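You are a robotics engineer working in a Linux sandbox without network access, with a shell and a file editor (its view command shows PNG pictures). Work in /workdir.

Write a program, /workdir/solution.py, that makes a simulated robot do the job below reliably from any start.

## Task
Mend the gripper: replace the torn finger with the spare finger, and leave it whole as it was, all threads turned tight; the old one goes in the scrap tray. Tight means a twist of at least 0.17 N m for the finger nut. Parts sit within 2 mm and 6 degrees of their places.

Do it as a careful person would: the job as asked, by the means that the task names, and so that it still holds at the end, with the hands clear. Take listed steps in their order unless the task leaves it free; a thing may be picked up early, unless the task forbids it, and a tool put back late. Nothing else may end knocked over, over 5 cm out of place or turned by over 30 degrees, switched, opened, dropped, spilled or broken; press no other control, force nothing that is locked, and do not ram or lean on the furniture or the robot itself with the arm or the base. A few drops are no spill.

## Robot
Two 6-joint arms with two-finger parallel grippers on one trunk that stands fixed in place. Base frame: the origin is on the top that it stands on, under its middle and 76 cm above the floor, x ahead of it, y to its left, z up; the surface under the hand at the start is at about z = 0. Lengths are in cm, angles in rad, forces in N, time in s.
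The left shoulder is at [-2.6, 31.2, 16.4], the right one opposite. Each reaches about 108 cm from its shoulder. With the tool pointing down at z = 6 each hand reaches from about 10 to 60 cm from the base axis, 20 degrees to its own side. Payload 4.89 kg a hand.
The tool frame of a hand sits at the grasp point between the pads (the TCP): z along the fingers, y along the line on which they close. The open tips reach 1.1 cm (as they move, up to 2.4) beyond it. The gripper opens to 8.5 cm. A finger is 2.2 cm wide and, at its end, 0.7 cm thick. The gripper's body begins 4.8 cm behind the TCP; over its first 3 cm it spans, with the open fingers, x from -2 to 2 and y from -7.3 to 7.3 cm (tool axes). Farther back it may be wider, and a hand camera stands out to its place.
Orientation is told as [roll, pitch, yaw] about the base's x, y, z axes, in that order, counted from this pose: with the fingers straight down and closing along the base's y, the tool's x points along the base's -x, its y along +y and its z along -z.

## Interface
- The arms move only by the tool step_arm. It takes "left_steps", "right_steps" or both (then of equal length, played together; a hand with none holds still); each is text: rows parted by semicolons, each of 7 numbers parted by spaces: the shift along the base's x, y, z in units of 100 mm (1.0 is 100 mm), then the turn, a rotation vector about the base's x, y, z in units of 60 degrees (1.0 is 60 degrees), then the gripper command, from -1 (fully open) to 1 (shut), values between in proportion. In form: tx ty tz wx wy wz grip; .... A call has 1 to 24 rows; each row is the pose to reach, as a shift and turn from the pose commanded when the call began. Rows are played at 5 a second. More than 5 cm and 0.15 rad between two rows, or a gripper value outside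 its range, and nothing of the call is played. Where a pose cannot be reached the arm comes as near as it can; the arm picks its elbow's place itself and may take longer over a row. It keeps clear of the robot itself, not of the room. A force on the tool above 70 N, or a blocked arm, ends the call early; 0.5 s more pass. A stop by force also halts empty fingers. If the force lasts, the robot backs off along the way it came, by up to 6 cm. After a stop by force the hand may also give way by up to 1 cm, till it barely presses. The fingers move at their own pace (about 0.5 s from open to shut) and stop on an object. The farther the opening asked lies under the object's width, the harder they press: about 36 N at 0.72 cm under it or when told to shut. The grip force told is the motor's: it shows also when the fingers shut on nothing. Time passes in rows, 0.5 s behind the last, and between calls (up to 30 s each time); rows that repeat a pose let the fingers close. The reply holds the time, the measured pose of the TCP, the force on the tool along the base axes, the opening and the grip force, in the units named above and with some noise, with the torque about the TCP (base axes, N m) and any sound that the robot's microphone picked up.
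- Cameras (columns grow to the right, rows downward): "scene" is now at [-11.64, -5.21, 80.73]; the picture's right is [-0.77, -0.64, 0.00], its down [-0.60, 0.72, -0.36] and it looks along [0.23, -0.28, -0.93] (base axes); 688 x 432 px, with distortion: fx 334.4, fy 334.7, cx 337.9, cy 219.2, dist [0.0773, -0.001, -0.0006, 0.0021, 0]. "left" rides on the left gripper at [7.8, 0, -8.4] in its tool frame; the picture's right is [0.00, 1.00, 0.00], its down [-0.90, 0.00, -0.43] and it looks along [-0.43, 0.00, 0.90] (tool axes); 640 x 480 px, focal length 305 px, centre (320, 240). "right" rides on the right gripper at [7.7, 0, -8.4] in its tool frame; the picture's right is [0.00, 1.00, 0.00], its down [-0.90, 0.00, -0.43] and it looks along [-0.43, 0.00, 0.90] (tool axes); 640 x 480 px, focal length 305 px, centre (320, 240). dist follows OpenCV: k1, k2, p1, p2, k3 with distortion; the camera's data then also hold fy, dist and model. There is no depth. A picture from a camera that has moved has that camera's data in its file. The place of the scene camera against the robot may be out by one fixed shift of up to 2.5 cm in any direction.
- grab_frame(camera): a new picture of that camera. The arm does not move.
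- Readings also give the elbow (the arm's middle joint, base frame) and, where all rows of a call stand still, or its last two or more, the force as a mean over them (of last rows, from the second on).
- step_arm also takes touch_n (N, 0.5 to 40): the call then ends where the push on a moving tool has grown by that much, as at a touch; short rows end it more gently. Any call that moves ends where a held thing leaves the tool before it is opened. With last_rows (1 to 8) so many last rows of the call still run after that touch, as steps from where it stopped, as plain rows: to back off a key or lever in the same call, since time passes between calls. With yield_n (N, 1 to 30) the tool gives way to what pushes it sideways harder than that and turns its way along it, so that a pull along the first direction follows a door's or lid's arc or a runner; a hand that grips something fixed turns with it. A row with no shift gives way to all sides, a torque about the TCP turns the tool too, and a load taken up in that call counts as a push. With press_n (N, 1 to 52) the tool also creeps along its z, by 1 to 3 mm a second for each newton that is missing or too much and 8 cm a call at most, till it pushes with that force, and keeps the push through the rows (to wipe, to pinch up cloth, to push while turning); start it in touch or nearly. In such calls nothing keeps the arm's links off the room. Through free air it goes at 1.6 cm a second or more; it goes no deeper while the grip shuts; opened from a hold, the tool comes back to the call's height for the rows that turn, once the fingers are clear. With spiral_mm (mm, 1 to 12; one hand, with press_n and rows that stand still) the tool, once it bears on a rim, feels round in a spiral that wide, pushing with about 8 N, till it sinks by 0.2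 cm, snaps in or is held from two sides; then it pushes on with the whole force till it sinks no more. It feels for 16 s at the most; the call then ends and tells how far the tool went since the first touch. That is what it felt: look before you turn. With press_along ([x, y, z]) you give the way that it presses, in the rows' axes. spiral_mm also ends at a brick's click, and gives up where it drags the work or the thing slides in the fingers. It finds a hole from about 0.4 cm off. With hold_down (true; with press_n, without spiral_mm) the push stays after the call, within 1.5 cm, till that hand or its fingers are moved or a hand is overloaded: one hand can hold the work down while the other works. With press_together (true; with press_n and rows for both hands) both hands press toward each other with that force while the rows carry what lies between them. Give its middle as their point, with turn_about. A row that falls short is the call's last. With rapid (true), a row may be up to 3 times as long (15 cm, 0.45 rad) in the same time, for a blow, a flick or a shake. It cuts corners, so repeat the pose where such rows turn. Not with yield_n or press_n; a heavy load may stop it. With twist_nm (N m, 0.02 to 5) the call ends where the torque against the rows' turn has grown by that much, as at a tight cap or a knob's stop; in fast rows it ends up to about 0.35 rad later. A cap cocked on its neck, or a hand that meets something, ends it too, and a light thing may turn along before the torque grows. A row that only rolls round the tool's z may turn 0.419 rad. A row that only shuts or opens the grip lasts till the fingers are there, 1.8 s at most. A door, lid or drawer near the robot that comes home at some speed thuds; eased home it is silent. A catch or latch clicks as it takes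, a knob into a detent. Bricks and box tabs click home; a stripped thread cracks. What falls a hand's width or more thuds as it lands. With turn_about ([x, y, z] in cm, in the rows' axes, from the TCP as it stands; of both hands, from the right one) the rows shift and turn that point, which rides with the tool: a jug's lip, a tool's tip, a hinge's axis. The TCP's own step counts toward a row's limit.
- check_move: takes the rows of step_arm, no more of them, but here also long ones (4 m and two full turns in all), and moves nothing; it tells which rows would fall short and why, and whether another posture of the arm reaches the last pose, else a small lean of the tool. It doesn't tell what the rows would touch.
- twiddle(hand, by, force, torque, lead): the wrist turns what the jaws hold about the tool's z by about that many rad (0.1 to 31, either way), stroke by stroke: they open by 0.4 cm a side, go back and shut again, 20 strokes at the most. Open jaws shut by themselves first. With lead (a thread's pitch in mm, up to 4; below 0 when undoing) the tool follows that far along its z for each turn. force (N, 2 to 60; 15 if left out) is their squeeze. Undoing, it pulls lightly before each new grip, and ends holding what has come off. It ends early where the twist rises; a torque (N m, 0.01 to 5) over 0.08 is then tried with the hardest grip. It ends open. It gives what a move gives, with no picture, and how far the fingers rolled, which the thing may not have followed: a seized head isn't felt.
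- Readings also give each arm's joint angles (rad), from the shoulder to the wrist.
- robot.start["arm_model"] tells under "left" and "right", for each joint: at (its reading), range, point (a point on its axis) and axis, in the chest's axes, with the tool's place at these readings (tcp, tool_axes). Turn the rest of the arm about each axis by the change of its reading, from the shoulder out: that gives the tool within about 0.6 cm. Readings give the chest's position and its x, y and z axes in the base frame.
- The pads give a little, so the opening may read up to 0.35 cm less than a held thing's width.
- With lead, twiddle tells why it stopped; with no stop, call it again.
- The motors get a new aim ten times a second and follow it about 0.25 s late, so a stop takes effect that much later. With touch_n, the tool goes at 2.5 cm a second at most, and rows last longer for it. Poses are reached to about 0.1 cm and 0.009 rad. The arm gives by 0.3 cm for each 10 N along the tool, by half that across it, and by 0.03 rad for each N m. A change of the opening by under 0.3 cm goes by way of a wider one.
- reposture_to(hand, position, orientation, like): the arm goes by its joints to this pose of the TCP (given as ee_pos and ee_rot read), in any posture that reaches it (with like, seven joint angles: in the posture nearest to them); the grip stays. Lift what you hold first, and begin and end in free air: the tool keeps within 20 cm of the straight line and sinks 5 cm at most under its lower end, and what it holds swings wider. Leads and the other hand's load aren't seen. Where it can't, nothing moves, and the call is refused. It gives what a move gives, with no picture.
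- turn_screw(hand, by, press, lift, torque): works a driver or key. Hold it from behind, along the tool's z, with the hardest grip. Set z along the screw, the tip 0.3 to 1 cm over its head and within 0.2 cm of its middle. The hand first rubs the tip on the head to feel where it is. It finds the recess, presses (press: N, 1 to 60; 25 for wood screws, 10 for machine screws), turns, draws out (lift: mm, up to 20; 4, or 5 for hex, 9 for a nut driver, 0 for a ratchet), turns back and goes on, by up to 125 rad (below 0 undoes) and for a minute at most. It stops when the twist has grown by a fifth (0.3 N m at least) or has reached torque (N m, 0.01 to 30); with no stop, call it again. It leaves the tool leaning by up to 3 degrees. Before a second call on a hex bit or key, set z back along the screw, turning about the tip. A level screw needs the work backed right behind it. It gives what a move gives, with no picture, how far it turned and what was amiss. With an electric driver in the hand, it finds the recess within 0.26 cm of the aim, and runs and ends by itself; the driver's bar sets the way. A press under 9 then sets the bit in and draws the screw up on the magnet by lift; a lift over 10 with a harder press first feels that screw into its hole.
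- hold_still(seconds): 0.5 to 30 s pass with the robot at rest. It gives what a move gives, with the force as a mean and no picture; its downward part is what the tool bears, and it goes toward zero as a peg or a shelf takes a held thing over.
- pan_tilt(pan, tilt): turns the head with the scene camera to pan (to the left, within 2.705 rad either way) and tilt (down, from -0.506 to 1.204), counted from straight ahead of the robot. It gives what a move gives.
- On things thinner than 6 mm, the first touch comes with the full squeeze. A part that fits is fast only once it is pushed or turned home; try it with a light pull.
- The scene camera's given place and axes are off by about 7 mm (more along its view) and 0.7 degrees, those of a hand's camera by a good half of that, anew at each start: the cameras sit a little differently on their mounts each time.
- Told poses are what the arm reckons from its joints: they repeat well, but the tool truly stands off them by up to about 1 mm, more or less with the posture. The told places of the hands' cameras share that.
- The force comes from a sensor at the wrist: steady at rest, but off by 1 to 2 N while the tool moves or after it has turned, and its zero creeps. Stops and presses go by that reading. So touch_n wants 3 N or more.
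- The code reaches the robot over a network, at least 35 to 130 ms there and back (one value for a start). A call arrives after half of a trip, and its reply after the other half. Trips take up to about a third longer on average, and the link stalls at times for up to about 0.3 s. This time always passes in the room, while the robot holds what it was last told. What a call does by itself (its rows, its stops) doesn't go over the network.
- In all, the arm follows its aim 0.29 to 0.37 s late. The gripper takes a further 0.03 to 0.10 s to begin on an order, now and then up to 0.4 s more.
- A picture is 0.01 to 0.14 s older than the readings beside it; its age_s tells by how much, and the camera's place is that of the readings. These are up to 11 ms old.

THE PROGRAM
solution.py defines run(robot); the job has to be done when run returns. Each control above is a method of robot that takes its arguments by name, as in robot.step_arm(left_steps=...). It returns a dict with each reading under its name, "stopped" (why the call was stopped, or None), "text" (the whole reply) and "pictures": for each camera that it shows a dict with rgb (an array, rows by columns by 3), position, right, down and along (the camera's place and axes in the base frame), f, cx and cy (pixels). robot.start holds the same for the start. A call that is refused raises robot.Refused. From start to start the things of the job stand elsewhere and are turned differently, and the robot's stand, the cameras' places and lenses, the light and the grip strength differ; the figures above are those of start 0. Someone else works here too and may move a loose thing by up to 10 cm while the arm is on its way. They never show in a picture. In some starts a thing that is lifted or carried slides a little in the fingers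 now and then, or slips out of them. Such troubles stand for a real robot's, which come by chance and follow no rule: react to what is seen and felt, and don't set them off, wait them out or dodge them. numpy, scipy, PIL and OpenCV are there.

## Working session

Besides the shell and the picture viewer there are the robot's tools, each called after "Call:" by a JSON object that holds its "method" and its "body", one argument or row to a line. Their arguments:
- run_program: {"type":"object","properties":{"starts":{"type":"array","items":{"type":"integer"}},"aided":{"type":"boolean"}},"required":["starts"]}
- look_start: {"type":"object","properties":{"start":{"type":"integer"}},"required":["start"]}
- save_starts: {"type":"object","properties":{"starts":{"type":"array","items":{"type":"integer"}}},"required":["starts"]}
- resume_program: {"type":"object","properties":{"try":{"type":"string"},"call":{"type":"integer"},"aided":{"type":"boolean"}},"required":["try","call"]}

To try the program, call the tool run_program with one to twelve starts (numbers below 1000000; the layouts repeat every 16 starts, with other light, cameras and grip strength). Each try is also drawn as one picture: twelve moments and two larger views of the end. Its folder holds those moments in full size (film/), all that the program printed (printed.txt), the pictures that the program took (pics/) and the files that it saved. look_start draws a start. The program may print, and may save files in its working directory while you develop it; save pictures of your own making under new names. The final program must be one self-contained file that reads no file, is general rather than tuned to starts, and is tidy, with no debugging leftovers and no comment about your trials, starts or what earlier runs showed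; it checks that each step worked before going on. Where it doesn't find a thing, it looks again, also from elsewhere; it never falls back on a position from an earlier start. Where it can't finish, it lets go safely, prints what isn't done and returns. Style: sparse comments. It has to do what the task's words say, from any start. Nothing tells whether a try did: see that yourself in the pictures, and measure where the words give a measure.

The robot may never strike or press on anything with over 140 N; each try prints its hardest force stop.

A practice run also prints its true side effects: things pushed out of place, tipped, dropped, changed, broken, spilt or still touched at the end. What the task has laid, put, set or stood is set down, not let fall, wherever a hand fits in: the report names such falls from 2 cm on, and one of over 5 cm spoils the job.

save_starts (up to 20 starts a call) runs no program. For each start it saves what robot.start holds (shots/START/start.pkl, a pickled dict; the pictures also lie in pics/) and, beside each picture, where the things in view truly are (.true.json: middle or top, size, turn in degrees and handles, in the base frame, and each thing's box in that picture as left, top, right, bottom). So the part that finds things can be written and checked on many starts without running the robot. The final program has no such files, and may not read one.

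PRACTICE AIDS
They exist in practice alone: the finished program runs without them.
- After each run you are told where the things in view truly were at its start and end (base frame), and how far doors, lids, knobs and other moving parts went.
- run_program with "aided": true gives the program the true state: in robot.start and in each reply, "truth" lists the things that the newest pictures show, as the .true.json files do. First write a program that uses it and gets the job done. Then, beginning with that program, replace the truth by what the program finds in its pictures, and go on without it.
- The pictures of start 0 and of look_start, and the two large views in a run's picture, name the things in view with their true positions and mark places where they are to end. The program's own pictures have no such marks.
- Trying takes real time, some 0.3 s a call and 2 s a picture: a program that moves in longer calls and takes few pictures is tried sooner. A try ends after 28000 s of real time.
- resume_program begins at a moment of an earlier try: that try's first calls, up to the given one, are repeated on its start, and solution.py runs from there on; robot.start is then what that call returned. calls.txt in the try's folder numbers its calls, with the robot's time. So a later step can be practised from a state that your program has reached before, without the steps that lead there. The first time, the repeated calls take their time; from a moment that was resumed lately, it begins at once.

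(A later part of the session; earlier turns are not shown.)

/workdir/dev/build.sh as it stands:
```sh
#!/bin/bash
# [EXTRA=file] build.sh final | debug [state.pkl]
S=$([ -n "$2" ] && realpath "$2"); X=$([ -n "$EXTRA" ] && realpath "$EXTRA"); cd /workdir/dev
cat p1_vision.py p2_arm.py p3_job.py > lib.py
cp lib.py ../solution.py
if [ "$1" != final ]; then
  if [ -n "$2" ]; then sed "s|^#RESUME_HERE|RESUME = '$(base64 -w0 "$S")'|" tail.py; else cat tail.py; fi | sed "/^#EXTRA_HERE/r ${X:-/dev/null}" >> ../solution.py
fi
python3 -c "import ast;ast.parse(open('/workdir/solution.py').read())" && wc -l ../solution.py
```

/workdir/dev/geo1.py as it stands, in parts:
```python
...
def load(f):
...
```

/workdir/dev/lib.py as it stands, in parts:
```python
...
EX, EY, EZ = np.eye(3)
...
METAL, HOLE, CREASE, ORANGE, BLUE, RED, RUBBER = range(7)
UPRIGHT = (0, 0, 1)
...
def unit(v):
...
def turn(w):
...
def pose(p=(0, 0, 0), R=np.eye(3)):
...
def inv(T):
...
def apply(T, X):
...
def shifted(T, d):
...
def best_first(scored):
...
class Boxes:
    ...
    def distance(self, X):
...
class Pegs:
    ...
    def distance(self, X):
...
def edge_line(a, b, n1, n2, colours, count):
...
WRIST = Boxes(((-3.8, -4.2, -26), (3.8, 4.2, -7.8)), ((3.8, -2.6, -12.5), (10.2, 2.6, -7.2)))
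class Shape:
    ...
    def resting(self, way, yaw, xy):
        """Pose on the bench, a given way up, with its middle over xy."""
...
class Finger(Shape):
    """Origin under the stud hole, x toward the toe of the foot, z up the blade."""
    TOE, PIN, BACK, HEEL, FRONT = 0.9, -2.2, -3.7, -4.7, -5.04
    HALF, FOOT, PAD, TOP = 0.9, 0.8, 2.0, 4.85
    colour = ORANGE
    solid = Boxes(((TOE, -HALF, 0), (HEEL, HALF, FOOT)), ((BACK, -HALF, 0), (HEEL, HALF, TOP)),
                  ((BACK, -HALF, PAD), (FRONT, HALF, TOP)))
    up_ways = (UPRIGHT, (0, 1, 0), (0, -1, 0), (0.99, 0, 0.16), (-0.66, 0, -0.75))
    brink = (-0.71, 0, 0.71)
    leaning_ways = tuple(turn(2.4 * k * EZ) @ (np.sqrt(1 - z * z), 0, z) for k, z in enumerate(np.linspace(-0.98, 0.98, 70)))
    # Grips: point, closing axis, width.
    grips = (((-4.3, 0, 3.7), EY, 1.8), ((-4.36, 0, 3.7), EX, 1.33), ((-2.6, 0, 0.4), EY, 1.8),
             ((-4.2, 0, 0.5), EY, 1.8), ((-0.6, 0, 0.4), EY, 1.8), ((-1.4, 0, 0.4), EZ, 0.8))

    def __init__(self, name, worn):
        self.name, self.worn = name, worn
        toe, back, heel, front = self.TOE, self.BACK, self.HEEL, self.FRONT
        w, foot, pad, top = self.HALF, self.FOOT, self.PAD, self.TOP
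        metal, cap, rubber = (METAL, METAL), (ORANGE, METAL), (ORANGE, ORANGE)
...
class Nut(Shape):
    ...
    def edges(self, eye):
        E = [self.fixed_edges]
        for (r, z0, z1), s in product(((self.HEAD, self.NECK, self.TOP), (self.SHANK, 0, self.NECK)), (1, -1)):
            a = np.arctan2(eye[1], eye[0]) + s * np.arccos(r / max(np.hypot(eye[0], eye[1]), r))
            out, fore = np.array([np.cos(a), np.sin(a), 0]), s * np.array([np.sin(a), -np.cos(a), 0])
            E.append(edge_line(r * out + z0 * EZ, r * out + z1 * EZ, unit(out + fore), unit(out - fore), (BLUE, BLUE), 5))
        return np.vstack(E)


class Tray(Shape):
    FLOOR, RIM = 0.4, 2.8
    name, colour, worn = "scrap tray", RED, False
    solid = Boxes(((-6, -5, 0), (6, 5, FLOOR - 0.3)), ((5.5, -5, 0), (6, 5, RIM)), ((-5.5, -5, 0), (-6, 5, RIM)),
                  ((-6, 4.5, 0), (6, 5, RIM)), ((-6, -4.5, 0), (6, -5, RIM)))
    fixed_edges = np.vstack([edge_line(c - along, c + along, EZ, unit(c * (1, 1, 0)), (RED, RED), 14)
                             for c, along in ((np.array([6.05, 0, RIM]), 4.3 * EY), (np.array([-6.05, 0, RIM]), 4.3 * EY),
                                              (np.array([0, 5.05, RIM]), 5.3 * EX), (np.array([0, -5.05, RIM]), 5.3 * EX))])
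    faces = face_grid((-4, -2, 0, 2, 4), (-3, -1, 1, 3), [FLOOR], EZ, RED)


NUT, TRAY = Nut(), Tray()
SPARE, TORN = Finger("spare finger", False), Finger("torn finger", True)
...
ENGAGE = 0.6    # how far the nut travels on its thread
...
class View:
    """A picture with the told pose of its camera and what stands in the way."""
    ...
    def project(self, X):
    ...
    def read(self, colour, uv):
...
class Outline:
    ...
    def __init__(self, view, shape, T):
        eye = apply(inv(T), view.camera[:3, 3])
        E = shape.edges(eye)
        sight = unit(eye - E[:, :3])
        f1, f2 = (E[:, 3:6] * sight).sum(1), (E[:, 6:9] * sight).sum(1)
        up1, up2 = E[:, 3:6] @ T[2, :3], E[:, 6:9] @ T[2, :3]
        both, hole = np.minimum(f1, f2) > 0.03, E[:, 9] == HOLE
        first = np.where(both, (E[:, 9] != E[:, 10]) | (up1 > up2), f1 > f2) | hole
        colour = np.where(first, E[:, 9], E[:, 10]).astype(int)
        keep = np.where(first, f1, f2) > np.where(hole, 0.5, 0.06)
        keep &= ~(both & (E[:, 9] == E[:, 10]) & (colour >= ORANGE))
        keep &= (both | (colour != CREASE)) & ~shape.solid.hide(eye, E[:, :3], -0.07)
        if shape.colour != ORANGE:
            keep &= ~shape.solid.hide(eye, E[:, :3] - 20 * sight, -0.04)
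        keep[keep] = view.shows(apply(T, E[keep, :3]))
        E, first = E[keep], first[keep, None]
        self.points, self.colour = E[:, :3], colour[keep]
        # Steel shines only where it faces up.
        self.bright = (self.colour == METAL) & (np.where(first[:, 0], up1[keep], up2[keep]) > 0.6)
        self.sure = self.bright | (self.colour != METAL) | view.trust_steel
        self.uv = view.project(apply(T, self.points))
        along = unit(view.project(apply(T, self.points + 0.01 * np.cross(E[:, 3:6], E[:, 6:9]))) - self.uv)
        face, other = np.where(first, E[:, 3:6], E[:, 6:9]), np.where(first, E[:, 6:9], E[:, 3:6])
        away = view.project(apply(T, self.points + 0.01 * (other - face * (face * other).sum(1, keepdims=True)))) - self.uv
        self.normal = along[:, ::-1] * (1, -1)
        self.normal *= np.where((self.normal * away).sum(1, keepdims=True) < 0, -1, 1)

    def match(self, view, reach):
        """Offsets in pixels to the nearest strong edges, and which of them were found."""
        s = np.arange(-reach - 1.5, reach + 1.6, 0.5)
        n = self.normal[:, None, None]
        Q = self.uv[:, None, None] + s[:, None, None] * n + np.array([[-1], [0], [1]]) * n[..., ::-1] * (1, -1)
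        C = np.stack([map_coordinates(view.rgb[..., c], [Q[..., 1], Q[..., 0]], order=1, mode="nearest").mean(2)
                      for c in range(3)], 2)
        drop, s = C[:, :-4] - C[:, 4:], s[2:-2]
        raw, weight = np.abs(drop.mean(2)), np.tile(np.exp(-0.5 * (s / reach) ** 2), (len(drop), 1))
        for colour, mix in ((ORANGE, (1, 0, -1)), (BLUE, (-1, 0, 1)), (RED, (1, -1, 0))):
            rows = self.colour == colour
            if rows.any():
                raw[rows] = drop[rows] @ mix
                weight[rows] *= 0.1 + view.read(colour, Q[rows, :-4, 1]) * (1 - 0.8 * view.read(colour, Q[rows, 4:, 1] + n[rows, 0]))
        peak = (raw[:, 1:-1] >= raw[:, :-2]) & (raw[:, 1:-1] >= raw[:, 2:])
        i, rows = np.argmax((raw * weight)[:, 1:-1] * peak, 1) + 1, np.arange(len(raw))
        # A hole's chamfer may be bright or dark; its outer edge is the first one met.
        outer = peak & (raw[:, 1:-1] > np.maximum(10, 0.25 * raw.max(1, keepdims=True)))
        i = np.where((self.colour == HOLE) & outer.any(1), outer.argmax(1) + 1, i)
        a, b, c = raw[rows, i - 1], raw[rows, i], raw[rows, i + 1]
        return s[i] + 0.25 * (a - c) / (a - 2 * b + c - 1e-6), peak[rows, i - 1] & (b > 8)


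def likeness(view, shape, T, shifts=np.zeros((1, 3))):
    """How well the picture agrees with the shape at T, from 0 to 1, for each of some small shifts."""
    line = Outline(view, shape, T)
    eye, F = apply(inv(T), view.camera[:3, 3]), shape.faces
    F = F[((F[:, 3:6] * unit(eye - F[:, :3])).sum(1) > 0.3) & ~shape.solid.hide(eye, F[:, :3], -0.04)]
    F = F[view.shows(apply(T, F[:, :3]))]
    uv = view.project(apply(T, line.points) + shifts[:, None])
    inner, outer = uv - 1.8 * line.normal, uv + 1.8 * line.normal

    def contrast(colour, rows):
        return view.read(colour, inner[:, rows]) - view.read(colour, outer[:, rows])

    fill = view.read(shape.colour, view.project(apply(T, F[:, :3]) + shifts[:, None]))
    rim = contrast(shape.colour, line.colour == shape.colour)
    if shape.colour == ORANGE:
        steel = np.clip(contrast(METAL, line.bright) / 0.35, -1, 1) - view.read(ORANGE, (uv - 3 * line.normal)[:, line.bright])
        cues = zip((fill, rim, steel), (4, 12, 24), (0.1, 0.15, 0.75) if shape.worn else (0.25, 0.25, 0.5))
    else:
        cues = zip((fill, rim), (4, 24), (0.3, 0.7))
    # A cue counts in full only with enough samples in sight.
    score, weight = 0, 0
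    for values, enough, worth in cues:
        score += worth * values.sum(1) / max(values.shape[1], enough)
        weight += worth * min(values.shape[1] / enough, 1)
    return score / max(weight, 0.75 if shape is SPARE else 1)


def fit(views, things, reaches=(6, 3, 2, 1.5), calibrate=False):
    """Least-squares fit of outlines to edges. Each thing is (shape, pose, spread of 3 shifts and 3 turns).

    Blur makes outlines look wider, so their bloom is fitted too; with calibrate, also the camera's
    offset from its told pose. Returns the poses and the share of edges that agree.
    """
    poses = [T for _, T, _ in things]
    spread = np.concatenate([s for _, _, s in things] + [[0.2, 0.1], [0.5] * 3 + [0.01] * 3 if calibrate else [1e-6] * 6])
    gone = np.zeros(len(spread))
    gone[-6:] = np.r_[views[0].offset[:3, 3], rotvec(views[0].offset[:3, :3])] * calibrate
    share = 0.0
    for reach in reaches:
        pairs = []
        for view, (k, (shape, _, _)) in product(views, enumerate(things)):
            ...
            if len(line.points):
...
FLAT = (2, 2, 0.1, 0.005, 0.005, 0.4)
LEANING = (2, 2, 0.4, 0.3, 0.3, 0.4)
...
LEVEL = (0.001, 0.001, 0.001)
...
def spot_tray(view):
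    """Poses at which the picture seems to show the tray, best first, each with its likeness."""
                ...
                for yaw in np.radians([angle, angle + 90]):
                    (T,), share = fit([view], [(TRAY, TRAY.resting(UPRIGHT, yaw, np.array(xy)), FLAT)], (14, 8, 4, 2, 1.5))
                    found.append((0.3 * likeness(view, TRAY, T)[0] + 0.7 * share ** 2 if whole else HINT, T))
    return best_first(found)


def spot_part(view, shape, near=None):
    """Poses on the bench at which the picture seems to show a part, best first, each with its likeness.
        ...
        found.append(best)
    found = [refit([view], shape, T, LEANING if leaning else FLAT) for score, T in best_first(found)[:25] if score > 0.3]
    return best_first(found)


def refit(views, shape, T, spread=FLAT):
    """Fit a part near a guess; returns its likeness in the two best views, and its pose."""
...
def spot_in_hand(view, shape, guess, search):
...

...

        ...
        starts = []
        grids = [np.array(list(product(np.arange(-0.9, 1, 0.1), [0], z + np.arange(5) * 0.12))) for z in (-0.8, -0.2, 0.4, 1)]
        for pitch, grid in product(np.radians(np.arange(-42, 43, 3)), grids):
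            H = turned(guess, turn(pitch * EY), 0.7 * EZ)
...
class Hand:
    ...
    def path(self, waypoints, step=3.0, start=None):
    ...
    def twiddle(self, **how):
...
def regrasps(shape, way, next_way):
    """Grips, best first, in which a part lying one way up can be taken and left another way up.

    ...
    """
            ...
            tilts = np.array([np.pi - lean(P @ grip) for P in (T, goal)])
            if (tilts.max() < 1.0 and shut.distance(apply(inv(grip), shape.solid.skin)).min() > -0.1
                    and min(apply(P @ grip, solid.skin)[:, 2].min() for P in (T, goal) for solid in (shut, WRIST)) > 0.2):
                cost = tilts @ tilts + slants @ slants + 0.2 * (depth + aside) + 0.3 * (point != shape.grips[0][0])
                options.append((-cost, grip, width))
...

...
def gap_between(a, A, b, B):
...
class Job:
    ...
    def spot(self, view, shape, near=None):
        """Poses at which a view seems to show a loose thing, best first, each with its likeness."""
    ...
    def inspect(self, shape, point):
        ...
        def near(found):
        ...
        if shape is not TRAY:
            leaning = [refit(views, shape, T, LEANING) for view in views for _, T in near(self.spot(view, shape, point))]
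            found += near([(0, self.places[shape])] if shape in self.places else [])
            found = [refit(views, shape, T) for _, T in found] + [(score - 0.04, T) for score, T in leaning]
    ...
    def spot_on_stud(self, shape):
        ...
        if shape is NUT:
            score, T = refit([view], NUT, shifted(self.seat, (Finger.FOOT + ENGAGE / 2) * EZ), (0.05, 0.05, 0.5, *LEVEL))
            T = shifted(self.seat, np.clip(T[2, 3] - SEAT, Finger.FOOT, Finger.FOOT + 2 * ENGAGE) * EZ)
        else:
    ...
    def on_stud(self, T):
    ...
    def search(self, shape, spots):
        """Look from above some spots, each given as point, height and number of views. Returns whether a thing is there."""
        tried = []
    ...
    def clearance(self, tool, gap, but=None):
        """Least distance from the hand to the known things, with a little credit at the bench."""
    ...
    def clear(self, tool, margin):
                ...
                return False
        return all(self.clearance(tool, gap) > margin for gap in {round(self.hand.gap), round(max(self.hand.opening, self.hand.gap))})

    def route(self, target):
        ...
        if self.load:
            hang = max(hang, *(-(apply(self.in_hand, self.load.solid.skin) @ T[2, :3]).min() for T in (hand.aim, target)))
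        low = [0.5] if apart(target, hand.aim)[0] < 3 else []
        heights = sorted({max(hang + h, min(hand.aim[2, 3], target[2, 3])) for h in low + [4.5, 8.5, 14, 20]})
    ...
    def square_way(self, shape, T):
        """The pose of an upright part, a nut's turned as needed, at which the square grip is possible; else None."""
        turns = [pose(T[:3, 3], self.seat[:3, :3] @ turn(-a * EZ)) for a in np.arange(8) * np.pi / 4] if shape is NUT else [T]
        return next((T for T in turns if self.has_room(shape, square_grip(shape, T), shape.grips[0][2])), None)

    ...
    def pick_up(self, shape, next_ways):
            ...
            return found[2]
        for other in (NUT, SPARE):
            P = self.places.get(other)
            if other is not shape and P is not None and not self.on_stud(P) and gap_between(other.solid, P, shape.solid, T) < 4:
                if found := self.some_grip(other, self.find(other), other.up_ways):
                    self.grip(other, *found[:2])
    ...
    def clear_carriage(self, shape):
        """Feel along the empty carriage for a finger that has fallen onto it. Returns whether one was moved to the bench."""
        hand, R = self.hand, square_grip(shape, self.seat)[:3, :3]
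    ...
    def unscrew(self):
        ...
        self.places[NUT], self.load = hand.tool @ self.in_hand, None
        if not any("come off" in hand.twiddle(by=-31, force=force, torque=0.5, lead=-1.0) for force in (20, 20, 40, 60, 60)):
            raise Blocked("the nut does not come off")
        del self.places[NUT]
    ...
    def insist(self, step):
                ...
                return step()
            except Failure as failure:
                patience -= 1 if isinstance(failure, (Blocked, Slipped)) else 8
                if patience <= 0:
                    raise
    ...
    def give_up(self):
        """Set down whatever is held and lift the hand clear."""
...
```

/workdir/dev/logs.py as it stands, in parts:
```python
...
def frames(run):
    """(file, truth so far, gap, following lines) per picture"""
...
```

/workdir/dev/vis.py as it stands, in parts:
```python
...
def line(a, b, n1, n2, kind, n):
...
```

```bash
cd /workdir/dev; for f in p1_vision p2_arm p3_job; do cp $f.py $f.bak29; done; python3 - <<'EOF'
def sub(f, a, b):
    s = open(f).read(); assert s.count(a) == 1, (f, a, s.count(a)); open(f, 'w').write(s.replace(a, b))
V, J = 'p1_vision.py', 'p3_job.py'
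sub(V, "(np.sqrt(1 - z * z), 0, z) for k, z in", "(np.sqrt(1 - z * z), 0, z)\n                         for k, z in")
sub(V, "            E.append(edge_line(r * out + z0 * EZ, r * out + z1 * EZ, unit(out + fore), unit(out - fore), (BLUE, BLUE), 5))",
       "            a, b = r * out + z0 * EZ, r * out + z1 * EZ\n            E.append(edge_line(a, b, unit(out + fore), unit(out - fore), (BLUE, BLUE), 5))")
sub(V, "            a = np.arctan2(eye[1], eye[0]) + s * np.arccos(r / max(np.hypot(eye[0], eye[1]), r))\n            out, fore = np.array([np.cos(a), np.sin(a), 0]), s * np.array([np.sin(a), -np.cos(a), 0])",
       "            w = np.arctan2(eye[1], eye[0]) + s * np.arccos(r / max(np.hypot(eye[0], eye[1]), r))\n            out, fore = np.array([np.cos(w), np.sin(w), 0]), s * np.array([np.sin(w), -np.cos(w), 0])")
sub(V, '''    fixed_edges = np.vstack([edge_line(c - along, c + along, EZ, unit(c * (1, 1, 0)), (RED, RED), 14)
                             for c, along in ((np.array([6.05, 0, RIM]), 4.3 * EY), (np.array([-6.05, 0, RIM]), 4.3 * EY),
                                              (np.array([0, 5.05, RIM]), 5.3 * EX), (np.array([0, -5.05, RIM]), 5.3 * EX))])
''', '''    fixed_edges = np.vstack([edge_line(c - along, c + along, EZ, unit(c * (1, 1, 0)), (RED, RED), 14)
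                             for c, along in ((RIM * EZ + 6.05 * EX, 4.3 * EY), (RIM * EZ - 6.05 * EX, 4.3 * EY),
                                              (RIM * EZ + 5.05 * EY, 5.3 * EX), (RIM * EZ - 5.05 * EY, 5.3 * EX))])
''')
sub(V, "        away = view.project(apply(T, self.points + 0.01 * (other - face * (face * other).sum(1, keepdims=True)))) - self.uv\n",
       "        outward = other - face * (face * other).sum(1, keepdims=True)\n        away = view.project(apply(T, self.points + 0.01 * outward)) - self.uv\n")
sub(V, "                weight[rows] *= 0.1 + view.read(colour, Q[rows, :-4, 1]) * (1 - 0.8 * view.read(colour, Q[rows, 4:, 1] + n[rows, 0]))\n",
       "                inside, outside = view.read(colour, Q[rows, :-4, 1]), view.read(colour, Q[rows, 4:, 1] + n[rows, 0])\n                weight[rows] *= 0.1 + inside * (1 - 0.8 * outside)\n")
sub(V, "        steel = np.clip(contrast(METAL, line.bright) / 0.35, -1, 1) - view.read(ORANGE, (uv - 3 * line.normal)[:, line.bright])\n",
       "        steel = np.clip(contrast(METAL, line.bright) / 0.35, -1, 1)\n        steel -= view.read(ORANGE, (uv - 3 * line.normal)[:, line.bright])\n")
sub(V, "    spread = np.concatenate([s for _, _, s in things] + [[0.2, 0.1], [0.5] * 3 + [0.01] * 3 if calibrate else [1e-6] * 6])\n",
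       "    mount_spread = [0.5] * 3 + [0.01] * 3 if calibrate else [1e-6] * 6\n    spread = np.concatenate([s for _, _, s in things] + [[0.2, 0.1], mount_spread])\n")
sub(V, "                    (T,), share = fit([view], [(TRAY, TRAY.resting(UPRIGHT, yaw, np.array(xy)), FLAT)], (14, 8, 4, 2, 1.5))\n",
       "                    guess = TRAY.resting(UPRIGHT, yaw, np.array(xy))\n                    (T,), share = fit([view], [(TRAY, guess, FLAT)], (14, 8, 4, 2, 1.5))\n")
sub(V, "    found = [refit([view], shape, T, LEANING if leaning else FLAT) for score, T in best_first(found)[:25] if score > 0.3]\n    return best_first(found)\n",
       "    spread = LEANING if leaning else FLAT\n    return best_first(refit([view], shape, T, spread) for score, T in best_first(found)[:25] if score > 0.3)\n")
sub(V, "z + np.arange(5) * 0.12))) for z in (-0.8, -0.2, 0.4, 1)]", "z + np.arange(5) * 0.12)))\n                 for z in (-0.8, -0.2, 0.4, 1)]")
sub(J, '''            if (tilts.max() < 1.0 and shut.distance(apply(inv(grip), shape.solid.skin)).min() > -0.1
                    and min(apply(P @ grip, solid.skin)[:, 2].min() for P in (T, goal) for solid in (shut, WRIST)) > 0.2):
''', '''            heights = (apply(P @ grip, solid.skin)[:, 2].min() for P in (T, goal) for solid in (shut, WRIST))
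            if tilts.max() < 1 and shut.distance(apply(inv(grip), shape.solid.skin)).min() > -0.1 and min(heights) > 0.2:
'''.replace("if tilts.max() < 1 and shut.distance(apply(inv(grip), shape.solid.skin)).min() > -0.1 and min(heights) > 0.2:", "if (tilts.max() < 1 and shut.distance(apply(inv(grip), shape.solid.skin)).min() > -0.1\n                    and min(heights) > 0.2):"))
sub(J, "            leaning = [refit(views, shape, T, LEANING) for view in views for _, T in near(self.spot(view, shape, point))]\n",
       "            leaning = [refit(views, shape, T, LEANING) for v in views for _, T in near(self.spot(v, shape, point))]\n")
sub(J, "            score, T = refit([view], NUT, shifted(self.seat, (Finger.FOOT + ENGAGE / 2) * EZ), (0.05, 0.05, 0.5, *LEVEL))\n",
       "            half_on = shifted(self.seat, (Finger.FOOT + ENGAGE / 2) * EZ)\n            score, T = refit([view], NUT, half_on, (0.05, 0.05, 0.5, *LEVEL))\n")
sub(J, '"""Look from above some spots, each given as point, height and number of views. Returns whether a thing is there."""',
       '"""Whether a thing is seen from above some spots, each given as point, height and number of views."""')
sub(J, "        return all(self.clearance(tool, gap) > margin for gap in {round(self.hand.gap), round(max(self.hand.opening, self.hand.gap))})\n",
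       "        gaps = {round(self.hand.gap), round(max(self.hand.opening, self.hand.gap))}\n        return all(self.clearance(tool, gap) > margin for gap in gaps)\n")
sub(J, "            hang = max(hang, *(-(apply(self.in_hand, self.load.solid.skin) @ T[2, :3]).min() for T in (hand.aim, target)))\n",
       "            skin = apply(self.in_hand, self.load.solid.skin)\n            hang = max(hang, *(-(skin @ T[2, :3]).min() for T in (hand.aim, target)))\n")
sub(J, "        turns = [pose(T[:3, 3], self.seat[:3, :3] @ turn(-a * EZ)) for a in np.arange(8) * np.pi / 4] if shape is NUT else [T]\n",
       "        turns = [T]\n        if shape is NUT:\n            turns = [pose(T[:3, 3], self.seat[:3, :3] @ turn(-a * EZ)) for a in np.arange(8) * np.pi / 4]\n")
sub(J, '''        for other in (NUT, SPARE):
            P = self.places.get(other)
            if other is not shape and P is not None and not self.on_stud(P) and gap_between(other.solid, P, shape.solid, T) < 4:
''', '''        for other in (NUT, SPARE):
            P = None if other is shape else self.places.get(other)
            if P is not None and not self.on_stud(P) and gap_between(other.solid, P, shape.solid, T) < 4:
''')
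sub(J, '"""Feel along the empty carriage for a finger that has fallen onto it. Returns whether one was moved to the bench."""',
       '"""Feel along the carriage for a finger that has fallen onto it. Returns whether one was moved to the bench."""')
sub(J, '''        if not any("come off" in hand.twiddle(by=-31, force=force, torque=0.5, lead=-1.0) for force in (20, 20, 40, 60, 60)):
''', '''        forces = (20, 20, 40, 60, 60)
        if not any("come off" in hand.twiddle(by=-31, force=force, torque=0.5, lead=-1.0) for force in forces):
''')
sub(J, '''    except Failure as failure:
        job.give_up()
''', '''    except Exception as failure:
        job.give_up()
''')
EOF
cd /workdir; dev/build.sh final; awk 'length>120{print FILENAME": "FNR}' solution.py; grep -n "#" solution.py | grep -v "# ---" | cut -c1-150
cd dev; cat > /tmp/t2.py <<'EOF'
import sys, importlib.util, importlib.machinery; sys.path.insert(0,'/workdir/dev')
from logs import *
import p1_vision as N
O = importlib.machinery.SourceFileLoader('old', '/workdir/dev/p1_vision.bak29').load_module()
f = [f for f in frames('/workdir/runs/027_start308') if f['n'] == '[81]'][0]; g = [f for f in frames('/workdir/runs/027_start308') if f['n'] == '[64]'][0]
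for M in (O, N):
    def L(f):
        j = json.load(open(f['f'][:-4] + '.json')); j['rgb'] = cv2.imread(f['f'])[:, :, ::-1]; v = M.View(j); v.offset = f['off']; return v
    print([round(float(q), 5) for s in (M.SPARE, M.NUT) for q, T in M.spot_part(L(f), s)[:2]], [round(float(q), 5) for q, T in M.spot_tray(L(g))])
import lib; print(len(lib.regrasps(lib.SPARE, (0, 1, 0), lib.UPRIGHT)))
EOF
OMP_NUM_THREADS=1 python3 /tmp/t2.py 2>&1 | tail -4; cp /workdir/solution.py /workdir/dev/final_v1.py
```

```text
1647 ../solution.py
147:# An edge sample is a row: point, the normals of the two faces that meet there, their two colours.
148:# A face sample is a row: point, normal, colour.
220:    # Grips: point, closing axis, width.
297:STUD = 0.8      # how far the stud stands above a finger's foot
298:ENGAGE = 0.6    # how far the nut travels on its thread
299:SEAT = 6.6      # height of the carriages that the fingers stand on
349:        glare = ramp(np.maximum(r, b), 232, 252)    # a clipped channel makes a colour look paler
428:        # Steel shines only where it faces up.
456:        # A hole's chamfer may be bright or dark; its outer edge is the first one met.
483:    # A cue counts in full only with enough samples in sight.
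542:FAINT, HINT, SURE, CERTAIN = 0.4, 0.55, 0.68, 0.8    # grades of likeness
631:    view.trust_steel = abs(guess[1, 1]) < 0.5    # seen from its side, a finger shows little else
652:        # Depth is seen poorly, so only a shift that shows in the picture counts.
852:GRIP_DEPTH = 0.7    # how far beyond the TCP a part is best held
853:PLAY = 0.8          # room left on each side of a part when the jaws open
854:WORK_AREA = 20      # radius round the gripper under repair
855:TIGHT = 0.17        # N m that a nut has to bear
1039:                    # Outside the work area something tall may stand, so the hand goes there only on good grounds.
1148:        # The stud is measured by its nut from the very posture in which parts will be set on it.
1187:        # The part has not left its known place yet, which tells how far this kind of fit is off.
1404:        # A nut has to be on the axis of the wrist to be turned.
1618:        # Every move is checked against the other arm, so parking it only makes more room.
[0.93025, 0.58539, 0.96007, 0.50362] [0.91693, 0.2929]
[0.93025, 0.58539, 0.96007, 0.50362] [0.91693, 0.2929]
5
```

Call:
{"method": "run_program", "body": {
  "starts": [408,409,410,411,412,413,414,415,416,417]
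}}

```text
start 408: the program ran to its end; ended at 699 s after 273 calls; force stops 0; side effects: none; picture: runs/030_start408/film.png
truly, at the start (base frame, cm): gripper finger middle [14.0, -6.9, 9.0], turned 90.0 degrees; spare finger middle [12.1, -22.9, 2.4], turned 177.0 degrees; finger nut middle [14.0, -4.9, 9.0], turned -90.0 degrees; finger nut middle [14.0, -17.1, 9.0], turned -90.0 degrees; torn finger middle [14.0, -15.1, 9.0], turned -90.0 degrees; scrap top [12.8, 7.5, 0.4], turned -90.0 degrees; yellow jar lid middle [51.2, 0.6, 8.5], turned -90.0 degrees; washer jar middle [51.2, 0.6, 4.8], turned -90.0 degrees; parts bag middle [65.6, -9.8, 5.6]; parts carton middle [65.2, -3.4, 4.6], turned -124.0 degrees; coupler pack middle [58.3, -5.4, 2.0], turned -124.0 degrees; parts bag middle [69.3, -0.7, 4.2]; steel washer middle [51.1, 0.5, 1.5], turned -30.0 degrees; belt pack middle [64.1, 3.3, 2.0], turned -123.0 degrees; flux remover bottle middle [28.0, -48.0, 11.2], turned 110.0 degrees; pulley pack middle [66.0, -10.5, 2.8], turned -123.0 degrees
truly, at the end (base frame, cm): gripper finger middle [14.0, -6.9, 9.0], turned 90.0 degrees; spare finger middle [14.0, -15.1, 9.0], turned -90.0 degrees; finger nut middle [14.0, -4.9, 9.0], turned -112.0 degrees; finger nut middle [14.0, -17.1, 9.0], turned 43.0 degrees; torn finger middle [12.9, 7.6, 2.8], turned -90.0 degrees; scrap top [12.8, 7.5, 0.4], turned -90.0 degrees; scrap tray middle [12.8, 7.5, 1.4], turned -90.0 degrees; eraser middle [25.0, -2.0, 0.6], turned -110.0 degrees; marker pen middle [26.0, -15.0, 0.9], turned -78.0 degrees; small screwdriver middle [36.3, 10.6, 0.7], turned -53.0 degrees; sticky note pad middle [41.0, 6.1, 0.9], turned -70.0 degrees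; yellow jar lid middle [51.2, 0.6, 8.5], turned -90.0 degrees; washer jar middle [51.2, 0.6, 4.8], turned -90.0 degrees; aa battery middle [45.0, -14.8, 0.7], turned 0.0 degrees; sponge middle [27.0, -32.0, 1.6]; steel washer middle [51.1, 0.5, 1.5], turned -30.0 degrees
truly, parts that move: preheater dial turns from 0 (shut) to 180 (open) degrees: 0 at the start, 0 to 0 on the way, 0 at the end

start 409: the program ran to its end; ended at 568 s after 151 calls; force stops 0; side effects: none; picture: runs/030_start409/film.png
truly, at the start (base frame, cm): gripper finger middle [14.0, -6.9, 9.0], turned 90.0 degrees; spare finger middle [10.6, -23.4, 2.4], turned 171.0 degrees; finger nut middle [14.0, -4.9, 9.0], turned -90.0 degrees; finger nut middle [14.0, -17.1, 9.0], turned -90.0 degrees; torn finger middle [14.0, -15.1, 9.0], turned -90.0 degrees; scrap top [12.8, 7.5, 0.4], turned -90.0 degrees; flux remover bottle middle [28.0, -48.0, 11.2], turned 110.0 degrees; yellow jar lid middle [51.2, 0.6, 8.5], turned -90.0 degrees; preheater dial middle [47.3, -45.5, 2.7], turned to 0.0 degrees (shut 0.0, open 180.0); washer jar middle [51.2, 0.6, 4.8], turned -90.0 degrees; circuit board middle [39.0, -40.0, 0.7], turned -94.0 degrees; sticky note pad middle [41.0, 6.1, 0.9], turned -70.0 degrees; steel washer middle [51.1, 0.5, 1.5], turned -30.0 degrees; aa battery middle [45.0, -14.8, 0.7], turned 0.0 degrees; eraser middle [25.0, -2.0, 0.6], turned -110.0 degrees; pen pot middle [55.0, -17.0, 4.9], turned -90.0 degrees
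truly, at the end (base frame, cm): gripper finger middle [14.0, -6.9, 9.0], turned 90.0 degrees; spare finger middle [14.0, -15.1, 9.0], turned -90.0 degrees; finger nut middle [14.0, -4.9, 9.0], turned -108.0 degrees; finger nut middle [14.0, -17.1, 9.0], turned 57.0 degrees; torn finger middle [12.9, 7.5, 2.8], turned -90.0 degrees; scrap top [12.8, 7.5, 0.4], turned -90.0 degrees; scrap tray middle [12.8, 7.5, 1.4], turned -90.0 degrees; eraser middle [25.0, -2.0, 0.6], turned -110.0 degrees; marker pen middle [26.0, -15.0, 0.9], turned -78.0 degrees; small screwdriver middle [36.3, 10.6, 0.7], turned -53.0 degrees; yellow jar lid middle [51.2, 0.6, 8.5], turned -90.0 degrees; washer jar middle [51.2, 0.6, 4.8], turned -90.0 degrees; aa battery middle [45.0, -14.8, 0.7], turned 0.0 degrees; sponge middle [27.0, -32.0, 1.6]; steel washer middle [51.1, 0.5, 1.5], turned -30.0 degrees
truly, parts that move: preheater dial turns from 0 (shut) to 180 (open) degrees: 0 at the start, 0 to 0 on the way, 0 at the end

start 410: the program ran to its end; ended at 572 s after 155 calls; force stops 0; side effects: none; picture: runs/030_start410/film.png
truly, at the start (base frame, cm): gripper finger middle [14.0, -7.0, 9.0], turned 90.0 degrees; spare finger middle [13.1, -25.3, 2.4], turned -167.0 degrees; finger nut middle [14.0, -4.9, 9.0], turned -90.0 degrees; finger nut middle [14.0, -17.1, 9.0], turned -90.0 degrees; torn finger middle [14.0, -15.1, 9.0], turned -90.0 degrees; scrap top [12.8, 7.5, 0.4], turned -90.0 degrees; yellow jar lid middle [51.2, 0.6, 8.5], turned -90.0 degrees; flux remover bottle middle [28.0, -48.0, 11.2], turned 110.0 degrees; preheater dial middle [47.3, -45.5, 2.7], turned to 0.0 degrees (shut 0.0, open 180.0); washer jar middle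 [51.2, 0.6, 4.8], turned -90.0 degrees; pen pot middle [55.0, -17.0, 4.9], turned -90.0 degrees; circuit board middle [39.0, -40.0, 0.7], turned -94.0 degrees; parts bag middle [65.6, -9.9, 5.6]; steel washer middle [51.1, 0.5, 1.5], turned -30.0 degrees; aa battery middle [45.0, -14.8, 0.7], turned 0.0 degrees; coupler pack middle [58.3, -5.4, 2.0], turned -124.0 degrees
truly, at the end (base frame, cm): gripper finger middle [14.0, -7.0, 9.0], turned 90.0 degrees; spare finger middle [14.0, -15.1, 9.0], turned -90.0 degrees; finger nut middle [14.0, -4.9, 9.0], turned -108.0 degrees; finger nut middle [14.0, -17.1, 9.0], turned 38.0 degrees; torn finger middle [12.7, 7.4, 2.8], turned -89.0 degrees; scrap top [12.8, 7.5, 0.4], turned -90.0 degrees; scrap tray middle [12.8, 7.5, 1.4], turned -90.0 degrees; eraser middle [25.0, -2.0, 0.6], turned -110.0 degrees; marker pen middle [26.0, -15.0, 0.9], turned -78.0 degrees; small screwdriver middle [36.3, 10.6, 0.7], turned -53.0 degrees; yellow jar lid middle [51.2, 0.6, 8.5], turned -90.0 degrees; washer jar middle [51.2, 0.6, 4.8], turned -90.0 degrees; aa battery middle [45.0, -14.8, 0.7], turned 0.0 degrees; sponge middle [27.0, -32.0, 1.6]; steel washer middle [51.1, 0.5, 1.5], turned -30.0 degrees
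truly, parts that move: preheater dial turns from 0 (shut) to 180 (open) degrees: 0 at the start, 0 to 0 on the way, 0 at the end

start 411: the program ran to its end; ended at 578 s after 170 calls; force stops 0; side effects: none; picture: runs/030_start411/film.png
truly, at the start (base frame, cm): gripper finger middle [14.0, -12.0, 9.0], turned 90.0 degrees; spare finger middle [7.8, -23.3, 2.4], turned -90.0 degrees; finger nut middle [14.0, -9.9, 9.0], turned -90.0 degrees; finger nut middle [14.0, -22.1, 9.0], turned -90.0 degrees; torn finger middle [14.0, -20.1, 9.0], turned -90.0 degrees; scrap top [12.8, 2.5, 0.4], turned -90.0 degrees; preheater dial middle [47.3, -50.5, 2.7], turned to 0.0 degrees (shut 0.0, open 180.0); flux remover bottle middle [28.0, -53.0, 11.2], turned 110.0 degrees; yellow jar lid middle [51.1, -4.4, 8.5], turned -90.0 degrees; circuit board middle [39.0, -45.0, 0.7], turned -94.0 degrees; washer jar middle [51.1, -4.4, 4.8], turned -90.0 degrees; circuit board middle [39.0, -34.0, 0.7], turned -84.0 degrees; sticky note pad middle [41.0, 1.1, 0.9], turned -70.0 degrees; steel washer middle [51.1, -4.5, 1.5], turned -30.0 degrees; charger plus contact middle [59.7, -30.0, 2.4], slid to -0.0 (shut 0.0, open 0.2); yellow pencil middle [46.4, 2.4, 0.4], turned -92.0 degrees
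truly, at the end (base frame, cm): gripper finger middle [14.0, -12.0, 9.0], turned 90.0 degrees; spare finger middle [14.0, -20.0, 9.0], turned -90.0 degrees; finger nut middle [14.0, -9.9, 9.0], turned -109.0 degrees; finger nut middle [14.0, -22.1, 9.0], turned 70.0 degrees; torn finger middle [12.8, 2.6, 2.8], turned -91.0 degrees; scrap top [12.8, 2.5, 0.4], turned -90.0 degrees; scrap tray middle [12.8, 2.5, 1.4], turned -90.0 degrees; eraser middle [25.0, -7.0, 0.6], turned -110.0 degrees; marker pen middle [26.0, -20.0, 0.9], turned -78.0 degrees; small screwdriver middle [36.3, 5.6, 0.7], turned -53.0 degrees; aa battery middle [45.0, -19.8, 0.7], turned 0.0 degrees; sponge middle [27.0, -37.0, 1.6]
truly, parts that move: preheater dial turns from 0 (shut) to 180 (open) degrees: 0 at the start, 0 to 0 on the way, 0 at the end; charger plus contact slides from 0 (shut) to 2 (open) mm: -0 at the start, -0 to -0 on the way, -0 at the end

start 412: the program ran to its end; ended at 585 s after 182 calls; force stops 0; side effects: none; picture: runs/030_start412/film.png
truly, at the start (base frame, cm): gripper finger middle [14.0, -6.9, 9.0], turned 90.0 degrees; spare finger middle [-1.3, -14.4, 2.4], turned 158.0 degrees; finger nut middle [14.0, -4.9, 9.0], turned -90.0 degrees; finger nut middle [14.0, -17.1, 9.0], turned -90.0 degrees; torn finger middle [14.0, -15.1, 9.0], turned -90.0 degrees; scrap top [12.8, 7.5, 0.4], turned -90.0 degrees; flux remover bottle trigger middle [29.0, -50.9, 18.0], turned to -0.0 degrees (shut 0.0, open 20.0); flux remover bottle middle [28.0, -48.0, 11.2], turned 110.0 degrees; yellow jar lid middle [51.2, 0.6, 8.5], turned -90.0 degrees; preheater dial middle [47.3, -45.5, 2.7], turned to 0.0 degrees (shut 0.0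, open 180.0); circuit board middle [39.0, -40.0, 0.7], turned -94.0 degrees; washer jar middle [51.2, 0.6, 4.8], turned -90.0 degrees; sponge middle [27.0, -32.0, 1.6]; pen pot middle [55.0, -17.0, 4.9], turned -90.0 degrees; circuit board middle [39.0, -29.0, 0.7], turned -84.0 degrees; parts bag middle [65.6, -9.8, 5.6]
truly, at the end (base frame, cm): gripper finger middle [14.0, -6.9, 9.0], turned 90.0 degrees; spare finger middle [14.0, -15.0, 9.0], turned -90.0 degrees; finger nut middle [14.0, -4.9, 9.0], turned -110.0 degrees; finger nut middle [14.0, -17.1, 9.0], turned 61.0 degrees; torn finger middle [12.8, 7.4, 2.8], turned -90.0 degrees; scrap top [12.8, 7.5, 0.4], turned -90.0 degrees; scrap tray middle [12.8, 7.5, 1.4], turned -90.0 degrees; eraser middle [25.0, -2.0, 0.6], turned -110.0 degrees; marker pen middle [26.0, -15.0, 0.9], turned -78.0 degrees; small screwdriver middle [36.3, 10.6, 0.7], turned -53.0 degrees; sticky note pad middle [41.0, 6.1, 0.9], turned -70.0 degrees; yellow pencil middle [46.4, 7.4, 0.4], turned -92.0 degrees; yellow jar lid middle [51.2, 0.6, 8.5], turned -90.0 degrees; washer jar middle [51.2, 0.6, 4.8], turned -90.0 degrees; aa battery middle [45.0, -14.8, 0.7], turned 0.0 degrees; sponge middle [27.0, -32.0, 1.6]
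truly, parts that move: flux remover bottle trigger turns from 0 (shut) to 20 (open) degrees: -0 at the start, -0 to -0 on the way, -0 at the end; preheater dial turns from 0 (shut) to 180 (open) degrees: 0 at the start, 0 to 0 on the way, 0 at the end

start 413: the program ran to its end; ended at 595 s after 177 calls; force stops 0; side effects: none; picture: runs/030_start413/film.png
truly, at the start (base frame, cm): gripper finger middle [14.0, -6.9, 9.0], turned 90.0 degrees; spare finger middle [5.6, -9.0, 2.4], turned 153.0 degrees; finger nut middle [14.0, -4.9, 9.0], turned -90.0 degrees; finger nut middle [14.0, -17.1, 9.0], turned -90.0 degrees; torn finger middle [14.0, -15.1, 9.0], turned -90.0 degrees; scrap top [13.9, 3.2, 0.4], turned -96.0 degrees; yellow jar lid middle [51.2, 0.6, 8.5], turned -90.0 degrees; washer jar middle [51.2, 0.6, 4.8], turned -90.0 degrees; flux remover bottle middle [28.0, -48.0, 11.2], turned 110.0 degrees; pen pot middle [55.0, -17.0, 4.9], turned -90.0 degrees; aa battery middle [45.0, -14.8, 0.7], turned 0.0 degrees; steel washer middle [51.1, 0.5, 1.5], turned -30.0 degrees; coupler pack middle [58.3, -5.4, 2.0], turned -124.0 degrees; parts bag middle [65.6, -9.8, 5.6]; aa battery middle [44.6, -18.2, 0.7], turned 5.0 degrees; aa battery middle [44.3, -21.2, 0.7], turned 10.0 degrees
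truly, at the end (base frame, cm): gripper finger middle [14.0, -6.9, 9.0], turned 90.0 degrees; spare finger middle [14.0, -15.0, 9.0], turned -90.0 degrees; finger nut middle [14.0, -4.9, 9.0], turned -107.0 degrees; finger nut middle [14.0, -17.1, 9.0], turned 49.0 degrees; torn finger middle [13.9, 3.1, 2.8], turned -90.0 degrees; scrap top [13.9, 3.2, 0.4], turned -96.0 degrees; scrap tray middle [13.9, 3.2, 1.4], turned -96.0 degrees; eraser middle [25.0, -2.0, 0.6], turned -110.0 degrees; marker pen middle [26.0, -15.0, 0.9], turned -78.0 degrees; small screwdriver middle [36.3, 10.6, 0.7], turned -53.0 degrees; sponge middle [27.0, -32.0, 1.6]; aa battery middle [45.0, -14.8, 0.7], turned 0.0 degrees; aa battery middle [44.6, -18.2, 0.7], turned 5.0 degrees; aa battery middle [44.3, -21.2, 0.7], turned 10.0 degrees

start 414: the program ran to its end; ended at 677 s after 224 calls; force stops 0; side effects: none; picture: runs/030_start414/film.png
truly, at the start (base frame, cm): gripper finger middle [14.0, -7.0, 9.0], turned 90.0 degrees; spare finger middle [0.6, -27.0, 2.4], turned 78.0 degrees; finger nut middle [14.0, -4.9, 9.0], turned -90.0 degrees; finger nut middle [14.0, -17.1, 9.0], turned -90.0 degrees; torn finger middle [14.0, -15.1, 9.0], turned -90.0 degrees; scrap top [12.8, 7.5, 0.4], turned -90.0 degrees; yellow jar lid middle [51.2, 0.6, 8.5], turned -90.0 degrees; parts bag middle [65.6, -9.9, 5.6]; washer jar middle [51.2, 0.6, 4.8], turned -90.0 degrees; coupler pack middle [58.3, -5.4, 2.0], turned -124.0 degrees; pen pot middle [55.0, -17.0, 4.9], turned -90.0 degrees; parts carton middle [65.2, -3.4, 4.6], turned -124.0 degrees; parts bag middle [69.3, -0.8, 4.2]; pulley pack middle [66.0, -10.5, 2.8], turned -124.0 degrees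; steel washer middle [51.1, 0.5, 1.5], turned -30.0 degrees; belt pack middle [64.1, 3.3, 2.0], turned -124.0 degrees
truly, at the end (base frame, cm): gripper finger middle [14.0, -7.0, 9.0], turned 90.0 degrees; spare finger middle [14.0, -15.1, 9.0], turned -90.0 degrees; finger nut middle [14.0, -4.9, 9.0], turned -108.0 degrees; finger nut middle [14.0, -17.1, 9.0], turned 6.0 degrees; torn finger middle [12.9, 7.6, 2.8], turned -90.0 degrees; scrap top [12.8, 7.5, 0.4], turned -90.0 degrees; scrap tray middle [12.8, 7.5, 1.4], turned -90.0 degrees; eraser middle [25.0, -2.0, 0.6], turned -110.0 degrees; marker pen middle [26.0, -15.0, 0.9], turned -78.0 degrees; small screwdriver middle [36.3, 10.6, 0.7], turned -53.0 degrees; sticky note pad middle [41.0, 6.1, 0.9], turned -70.0 degrees; yellow jar lid middle [51.2, 0.6, 8.5], turned -90.0 degrees; washer jar middle [51.2, 0.6, 4.8], turned -90.0 degrees; aa battery middle [45.0, -14.8, 0.7], turned 0.0 degrees; sponge middle [27.0, -32.0, 1.6]; steel washer middle [51.1, 0.5, 1.5], turned -30.0 degrees
truly, parts that move: preheater dial turns from 0 (shut) to 180 (open) degrees: 0 at the start, 0 to 0 on the way, 0 at the end

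start 415: the program ran to its end; ended at 581 s after 158 calls; force stops 0; side effects: none; picture: runs/030_start415/film.png
truly, at the start (base frame, cm): gripper finger middle [14.0, -7.0, 9.0], turned 90.0 degrees; spare finger middle [0.0, -19.9, 2.4], turned 150.0 degrees; finger nut middle [14.0, -4.9, 9.0], turned -90.0 degrees; finger nut middle [14.0, -17.1, 9.0], turned -90.0 degrees; torn finger middle [14.0, -15.1, 9.0], turned -90.0 degrees; scrap top [12.8, 7.5, 0.4], turned -90.0 degrees; yellow jar lid middle [51.2, 0.6, 8.5], turned -90.0 degrees; flux remover bottle middle [28.0, -48.0, 11.2], turned 110.0 degrees; preheater dial middle [47.3, -45.5, 2.7], turned to 0.0 degrees (shut 0.0, open 180.0); washer jar middle [51.2, 0.6, 4.8], turned -90.0 degrees; sticky note pad middle [41.0, 6.1, 0.9], turned -70.0 degrees; steel washer middle [51.1, 0.5, 1.5], turned -30.0 degrees; circuit board middle [39.0, -40.0, 0.7], turned -94.0 degrees; aa battery middle [45.0, -14.8, 0.7], turned 0.0 degrees; yellow pencil middle [46.4, 7.4, 0.4], turned -92.0 degrees; eraser middle [25.0, -2.0, 0.6], turned -110.0 degrees
truly, at the end (base frame, cm): gripper finger middle [14.0, -7.0, 9.0], turned 90.0 degrees; spare finger middle [14.0, -15.0, 9.0], turned -90.0 degrees; finger nut middle [14.0, -4.9, 9.0], turned -110.0 degrees; finger nut middle [14.0, -17.1, 9.0], turned 57.0 degrees; torn finger middle [12.8, 7.5, 2.8], turned -90.0 degrees; scrap top [12.8, 7.5, 0.4], turned -90.0 degrees; scrap tray middle [12.8, 7.5, 1.4], turned -90.0 degrees; eraser middle [25.0, -2.0, 0.6], turned -110.0 degrees; marker pen middle [26.0, -15.0, 0.9], turned -78.0 degrees; small screwdriver middle [36.3, 10.6, 0.7], turned -53.0 degrees; sticky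 note pad middle [41.0, 6.1, 0.9], turned -70.0 degrees; yellow pencil middle [46.4, 7.4, 0.4], turned -92.0 degrees; yellow jar lid middle [51.2, 0.6, 8.5], turned -90.0 degrees; washer jar middle [51.2, 0.6, 4.8], turned -90.0 degrees; aa battery middle [45.0, -14.8, 0.7], turned 0.0 degrees; sponge middle [27.0, -32.0, 1.6]
truly, parts that move: preheater dial turns from 0 (shut) to 180 (open) degrees: 0 at the start, 0 to 0 on the way, 0 at the end

start 416: the program ran to its end; ended at 565 s after 155 calls; force stops 0; side effects: none; picture: runs/030_start416/film.png
truly, at the start (base frame, cm): gripper finger middle [14.0, -12.0, 9.0], turned 90.0 degrees; spare finger middle [2.6, -27.1, 2.4], turned -158.0 degrees; finger nut middle [14.0, -9.9, 9.0], turned -90.0 degrees; finger nut middle [14.0, -22.1, 9.0], turned -90.0 degrees; torn finger middle [14.0, -20.1, 9.0], turned -90.0 degrees; scrap top [12.8, 2.5, 0.4], turned -90.0 degrees; yellow jar lid middle [51.1, -4.4, 8.5], turned -90.0 degrees; washer jar middle [51.1, -4.4, 4.8], turned -90.0 degrees; steel washer middle [51.1, -4.5, 1.5], turned -30.0 degrees; coupler pack middle [58.3, -10.4, 2.0], turned -124.0 degrees; pen pot middle [55.0, -22.0, 4.9], turned -90.0 degrees; sticky note pad middle [41.0, 1.1, 0.9], turned -70.0 degrees; preheater dial middle [47.3, -50.5, 2.7], turned to 0.0 degrees (shut 0.0, open 180.0); aa battery middle [45.0, -19.8, 0.7], turned 0.0 degrees; parts bag middle [65.6, -14.9, 5.6]; yellow pencil middle [46.4, 2.4, 0.4], turned -92.0 degrees
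truly, at the end (base frame, cm): gripper finger middle [14.0, -12.0, 9.0], turned 90.0 degrees; spare finger middle [14.0, -20.0, 9.0], turned -91.0 degrees; finger nut middle [14.0, -9.9, 9.0], turned -108.0 degrees; finger nut middle [14.0, -22.1, 9.0], turned 64.0 degrees; torn finger middle [12.9, 2.6, 2.8], turned -90.0 degrees; scrap top [12.8, 2.5, 0.4], turned -90.0 degrees; scrap tray middle [12.8, 2.5, 1.4], turned -90.0 degrees; eraser middle [25.0, -7.0, 0.6], turned -110.0 degrees; marker pen middle [26.0, -20.0, 0.9], turned -78.0 degrees; small screwdriver middle [36.3, 5.6, 0.7], turned -53.0 degrees; yellow jar lid middle [51.1, -4.4, 8.5], turned -90.0 degrees; aa battery middle [45.0, -19.8, 0.7], turned 0.0 degrees; sponge middle [27.0, -37.0, 1.6]
truly, parts that move: preheater dial turns from 0 (shut) to 180 (open) degrees: 0 at the start, 0 to 0 on the way, 0 at the end

start 417: the program ran to its end; ended at 545 s after 156 calls; force stops 0; side effects: none; picture: runs/030_start417/film.png
truly, at the start (base frame, cm): gripper finger middle [14.0, -7.0, 9.0], turned 90.0 degrees; spare finger middle [12.9, -27.4, 2.4], turned 162.0 degrees; finger nut middle [14.0, -4.9, 9.0], turned -90.0 degrees; finger nut middle [14.0, -17.1, 9.0], turned -90.0 degrees; torn finger middle [14.0, -15.1, 9.0], turned -90.0 degrees; scrap top [12.8, 7.5, 0.4], turned -90.0 degrees; flux remover bottle trigger middle [29.0, -50.9, 18.0], turned to -0.0 degrees (shut 0.0, open 20.0); yellow jar lid middle [51.2, 0.6, 8.5], turned -90.0 degrees; flux remover bottle middle [28.0, -48.0, 11.2], turned 110.0 degrees; washer jar middle [51.2, 0.6, 4.8], turned -90.0 degrees; sticky note pad middle [41.0, 6.1, 0.9], turned -70.0 degrees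; preheater dial middle [47.3, -45.5, 2.7], turned to 0.0 degrees (shut 0.0, open 180.0); steel washer middle [51.1, 0.5, 1.5], turned -30.0 degrees; yellow pencil middle [46.4, 7.4, 0.4], turned -92.0 degrees; driver bit middle [42.9, 10.1, 0.3], turned -88.0 degrees; eraser middle [25.0, -2.0, 0.6], turned -110.0 degrees
truly, at the end (base frame, cm): gripper finger middle [14.0, -7.0, 9.0], turned 90.0 degrees; spare finger middle [14.0, -15.0, 9.0], turned -90.0 degrees; finger nut middle [14.0, -4.9, 9.0], turned -110.0 degrees; finger nut middle [14.0, -17.1, 9.0], turned 34.0 degrees; torn finger middle [12.7, 7.4, 2.8], turned -90.0 degrees; scrap top [12.8, 7.5, 0.4], turned -90.0 degrees; scrap tray middle [12.8, 7.5, 1.4], turned -90.0 degrees; eraser middle [25.0, -2.0, 0.6], turned -110.0 degrees; marker pen middle [26.0, -15.0, 0.9], turned -78.0 degrees; small screwdriver middle [36.3, 10.6, 0.7], turned -53.0 degrees; yellow jar lid middle [51.2, 0.6, 8.5], turned -90.0 degrees; washer jar middle [51.2, 0.6, 4.8], turned -90.0 degrees; aa battery middle [45.0, -14.8, 0.7], turned 0.0 degrees; sponge middle [27.0, -32.0, 1.6]; steel washer middle [51.1, 0.5, 1.5], turned -30.0 degrees
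truly, parts that move: flux remover bottle trigger turns from 0 (shut) to 20 (open) degrees: -0 at the start, -0 to -0 on the way, -0 at the end; preheater dial turns from 0 (shut) to 180 (open) degrees: 0 at the start, 0 to 0 on the way, 0 at the end
```

```bash
cd /workdir/runs; for d in 030_*; do echo $d $(wc -l < $d/calls.txt) $(cat $d/printed.txt); done
```

```text
030_start408 273
030_start409 151
030_start410 155
030_start411 170
030_start412 182
030_start413 177
030_start414 224
030_start415 158
030_start416 155
030_start417 156
```

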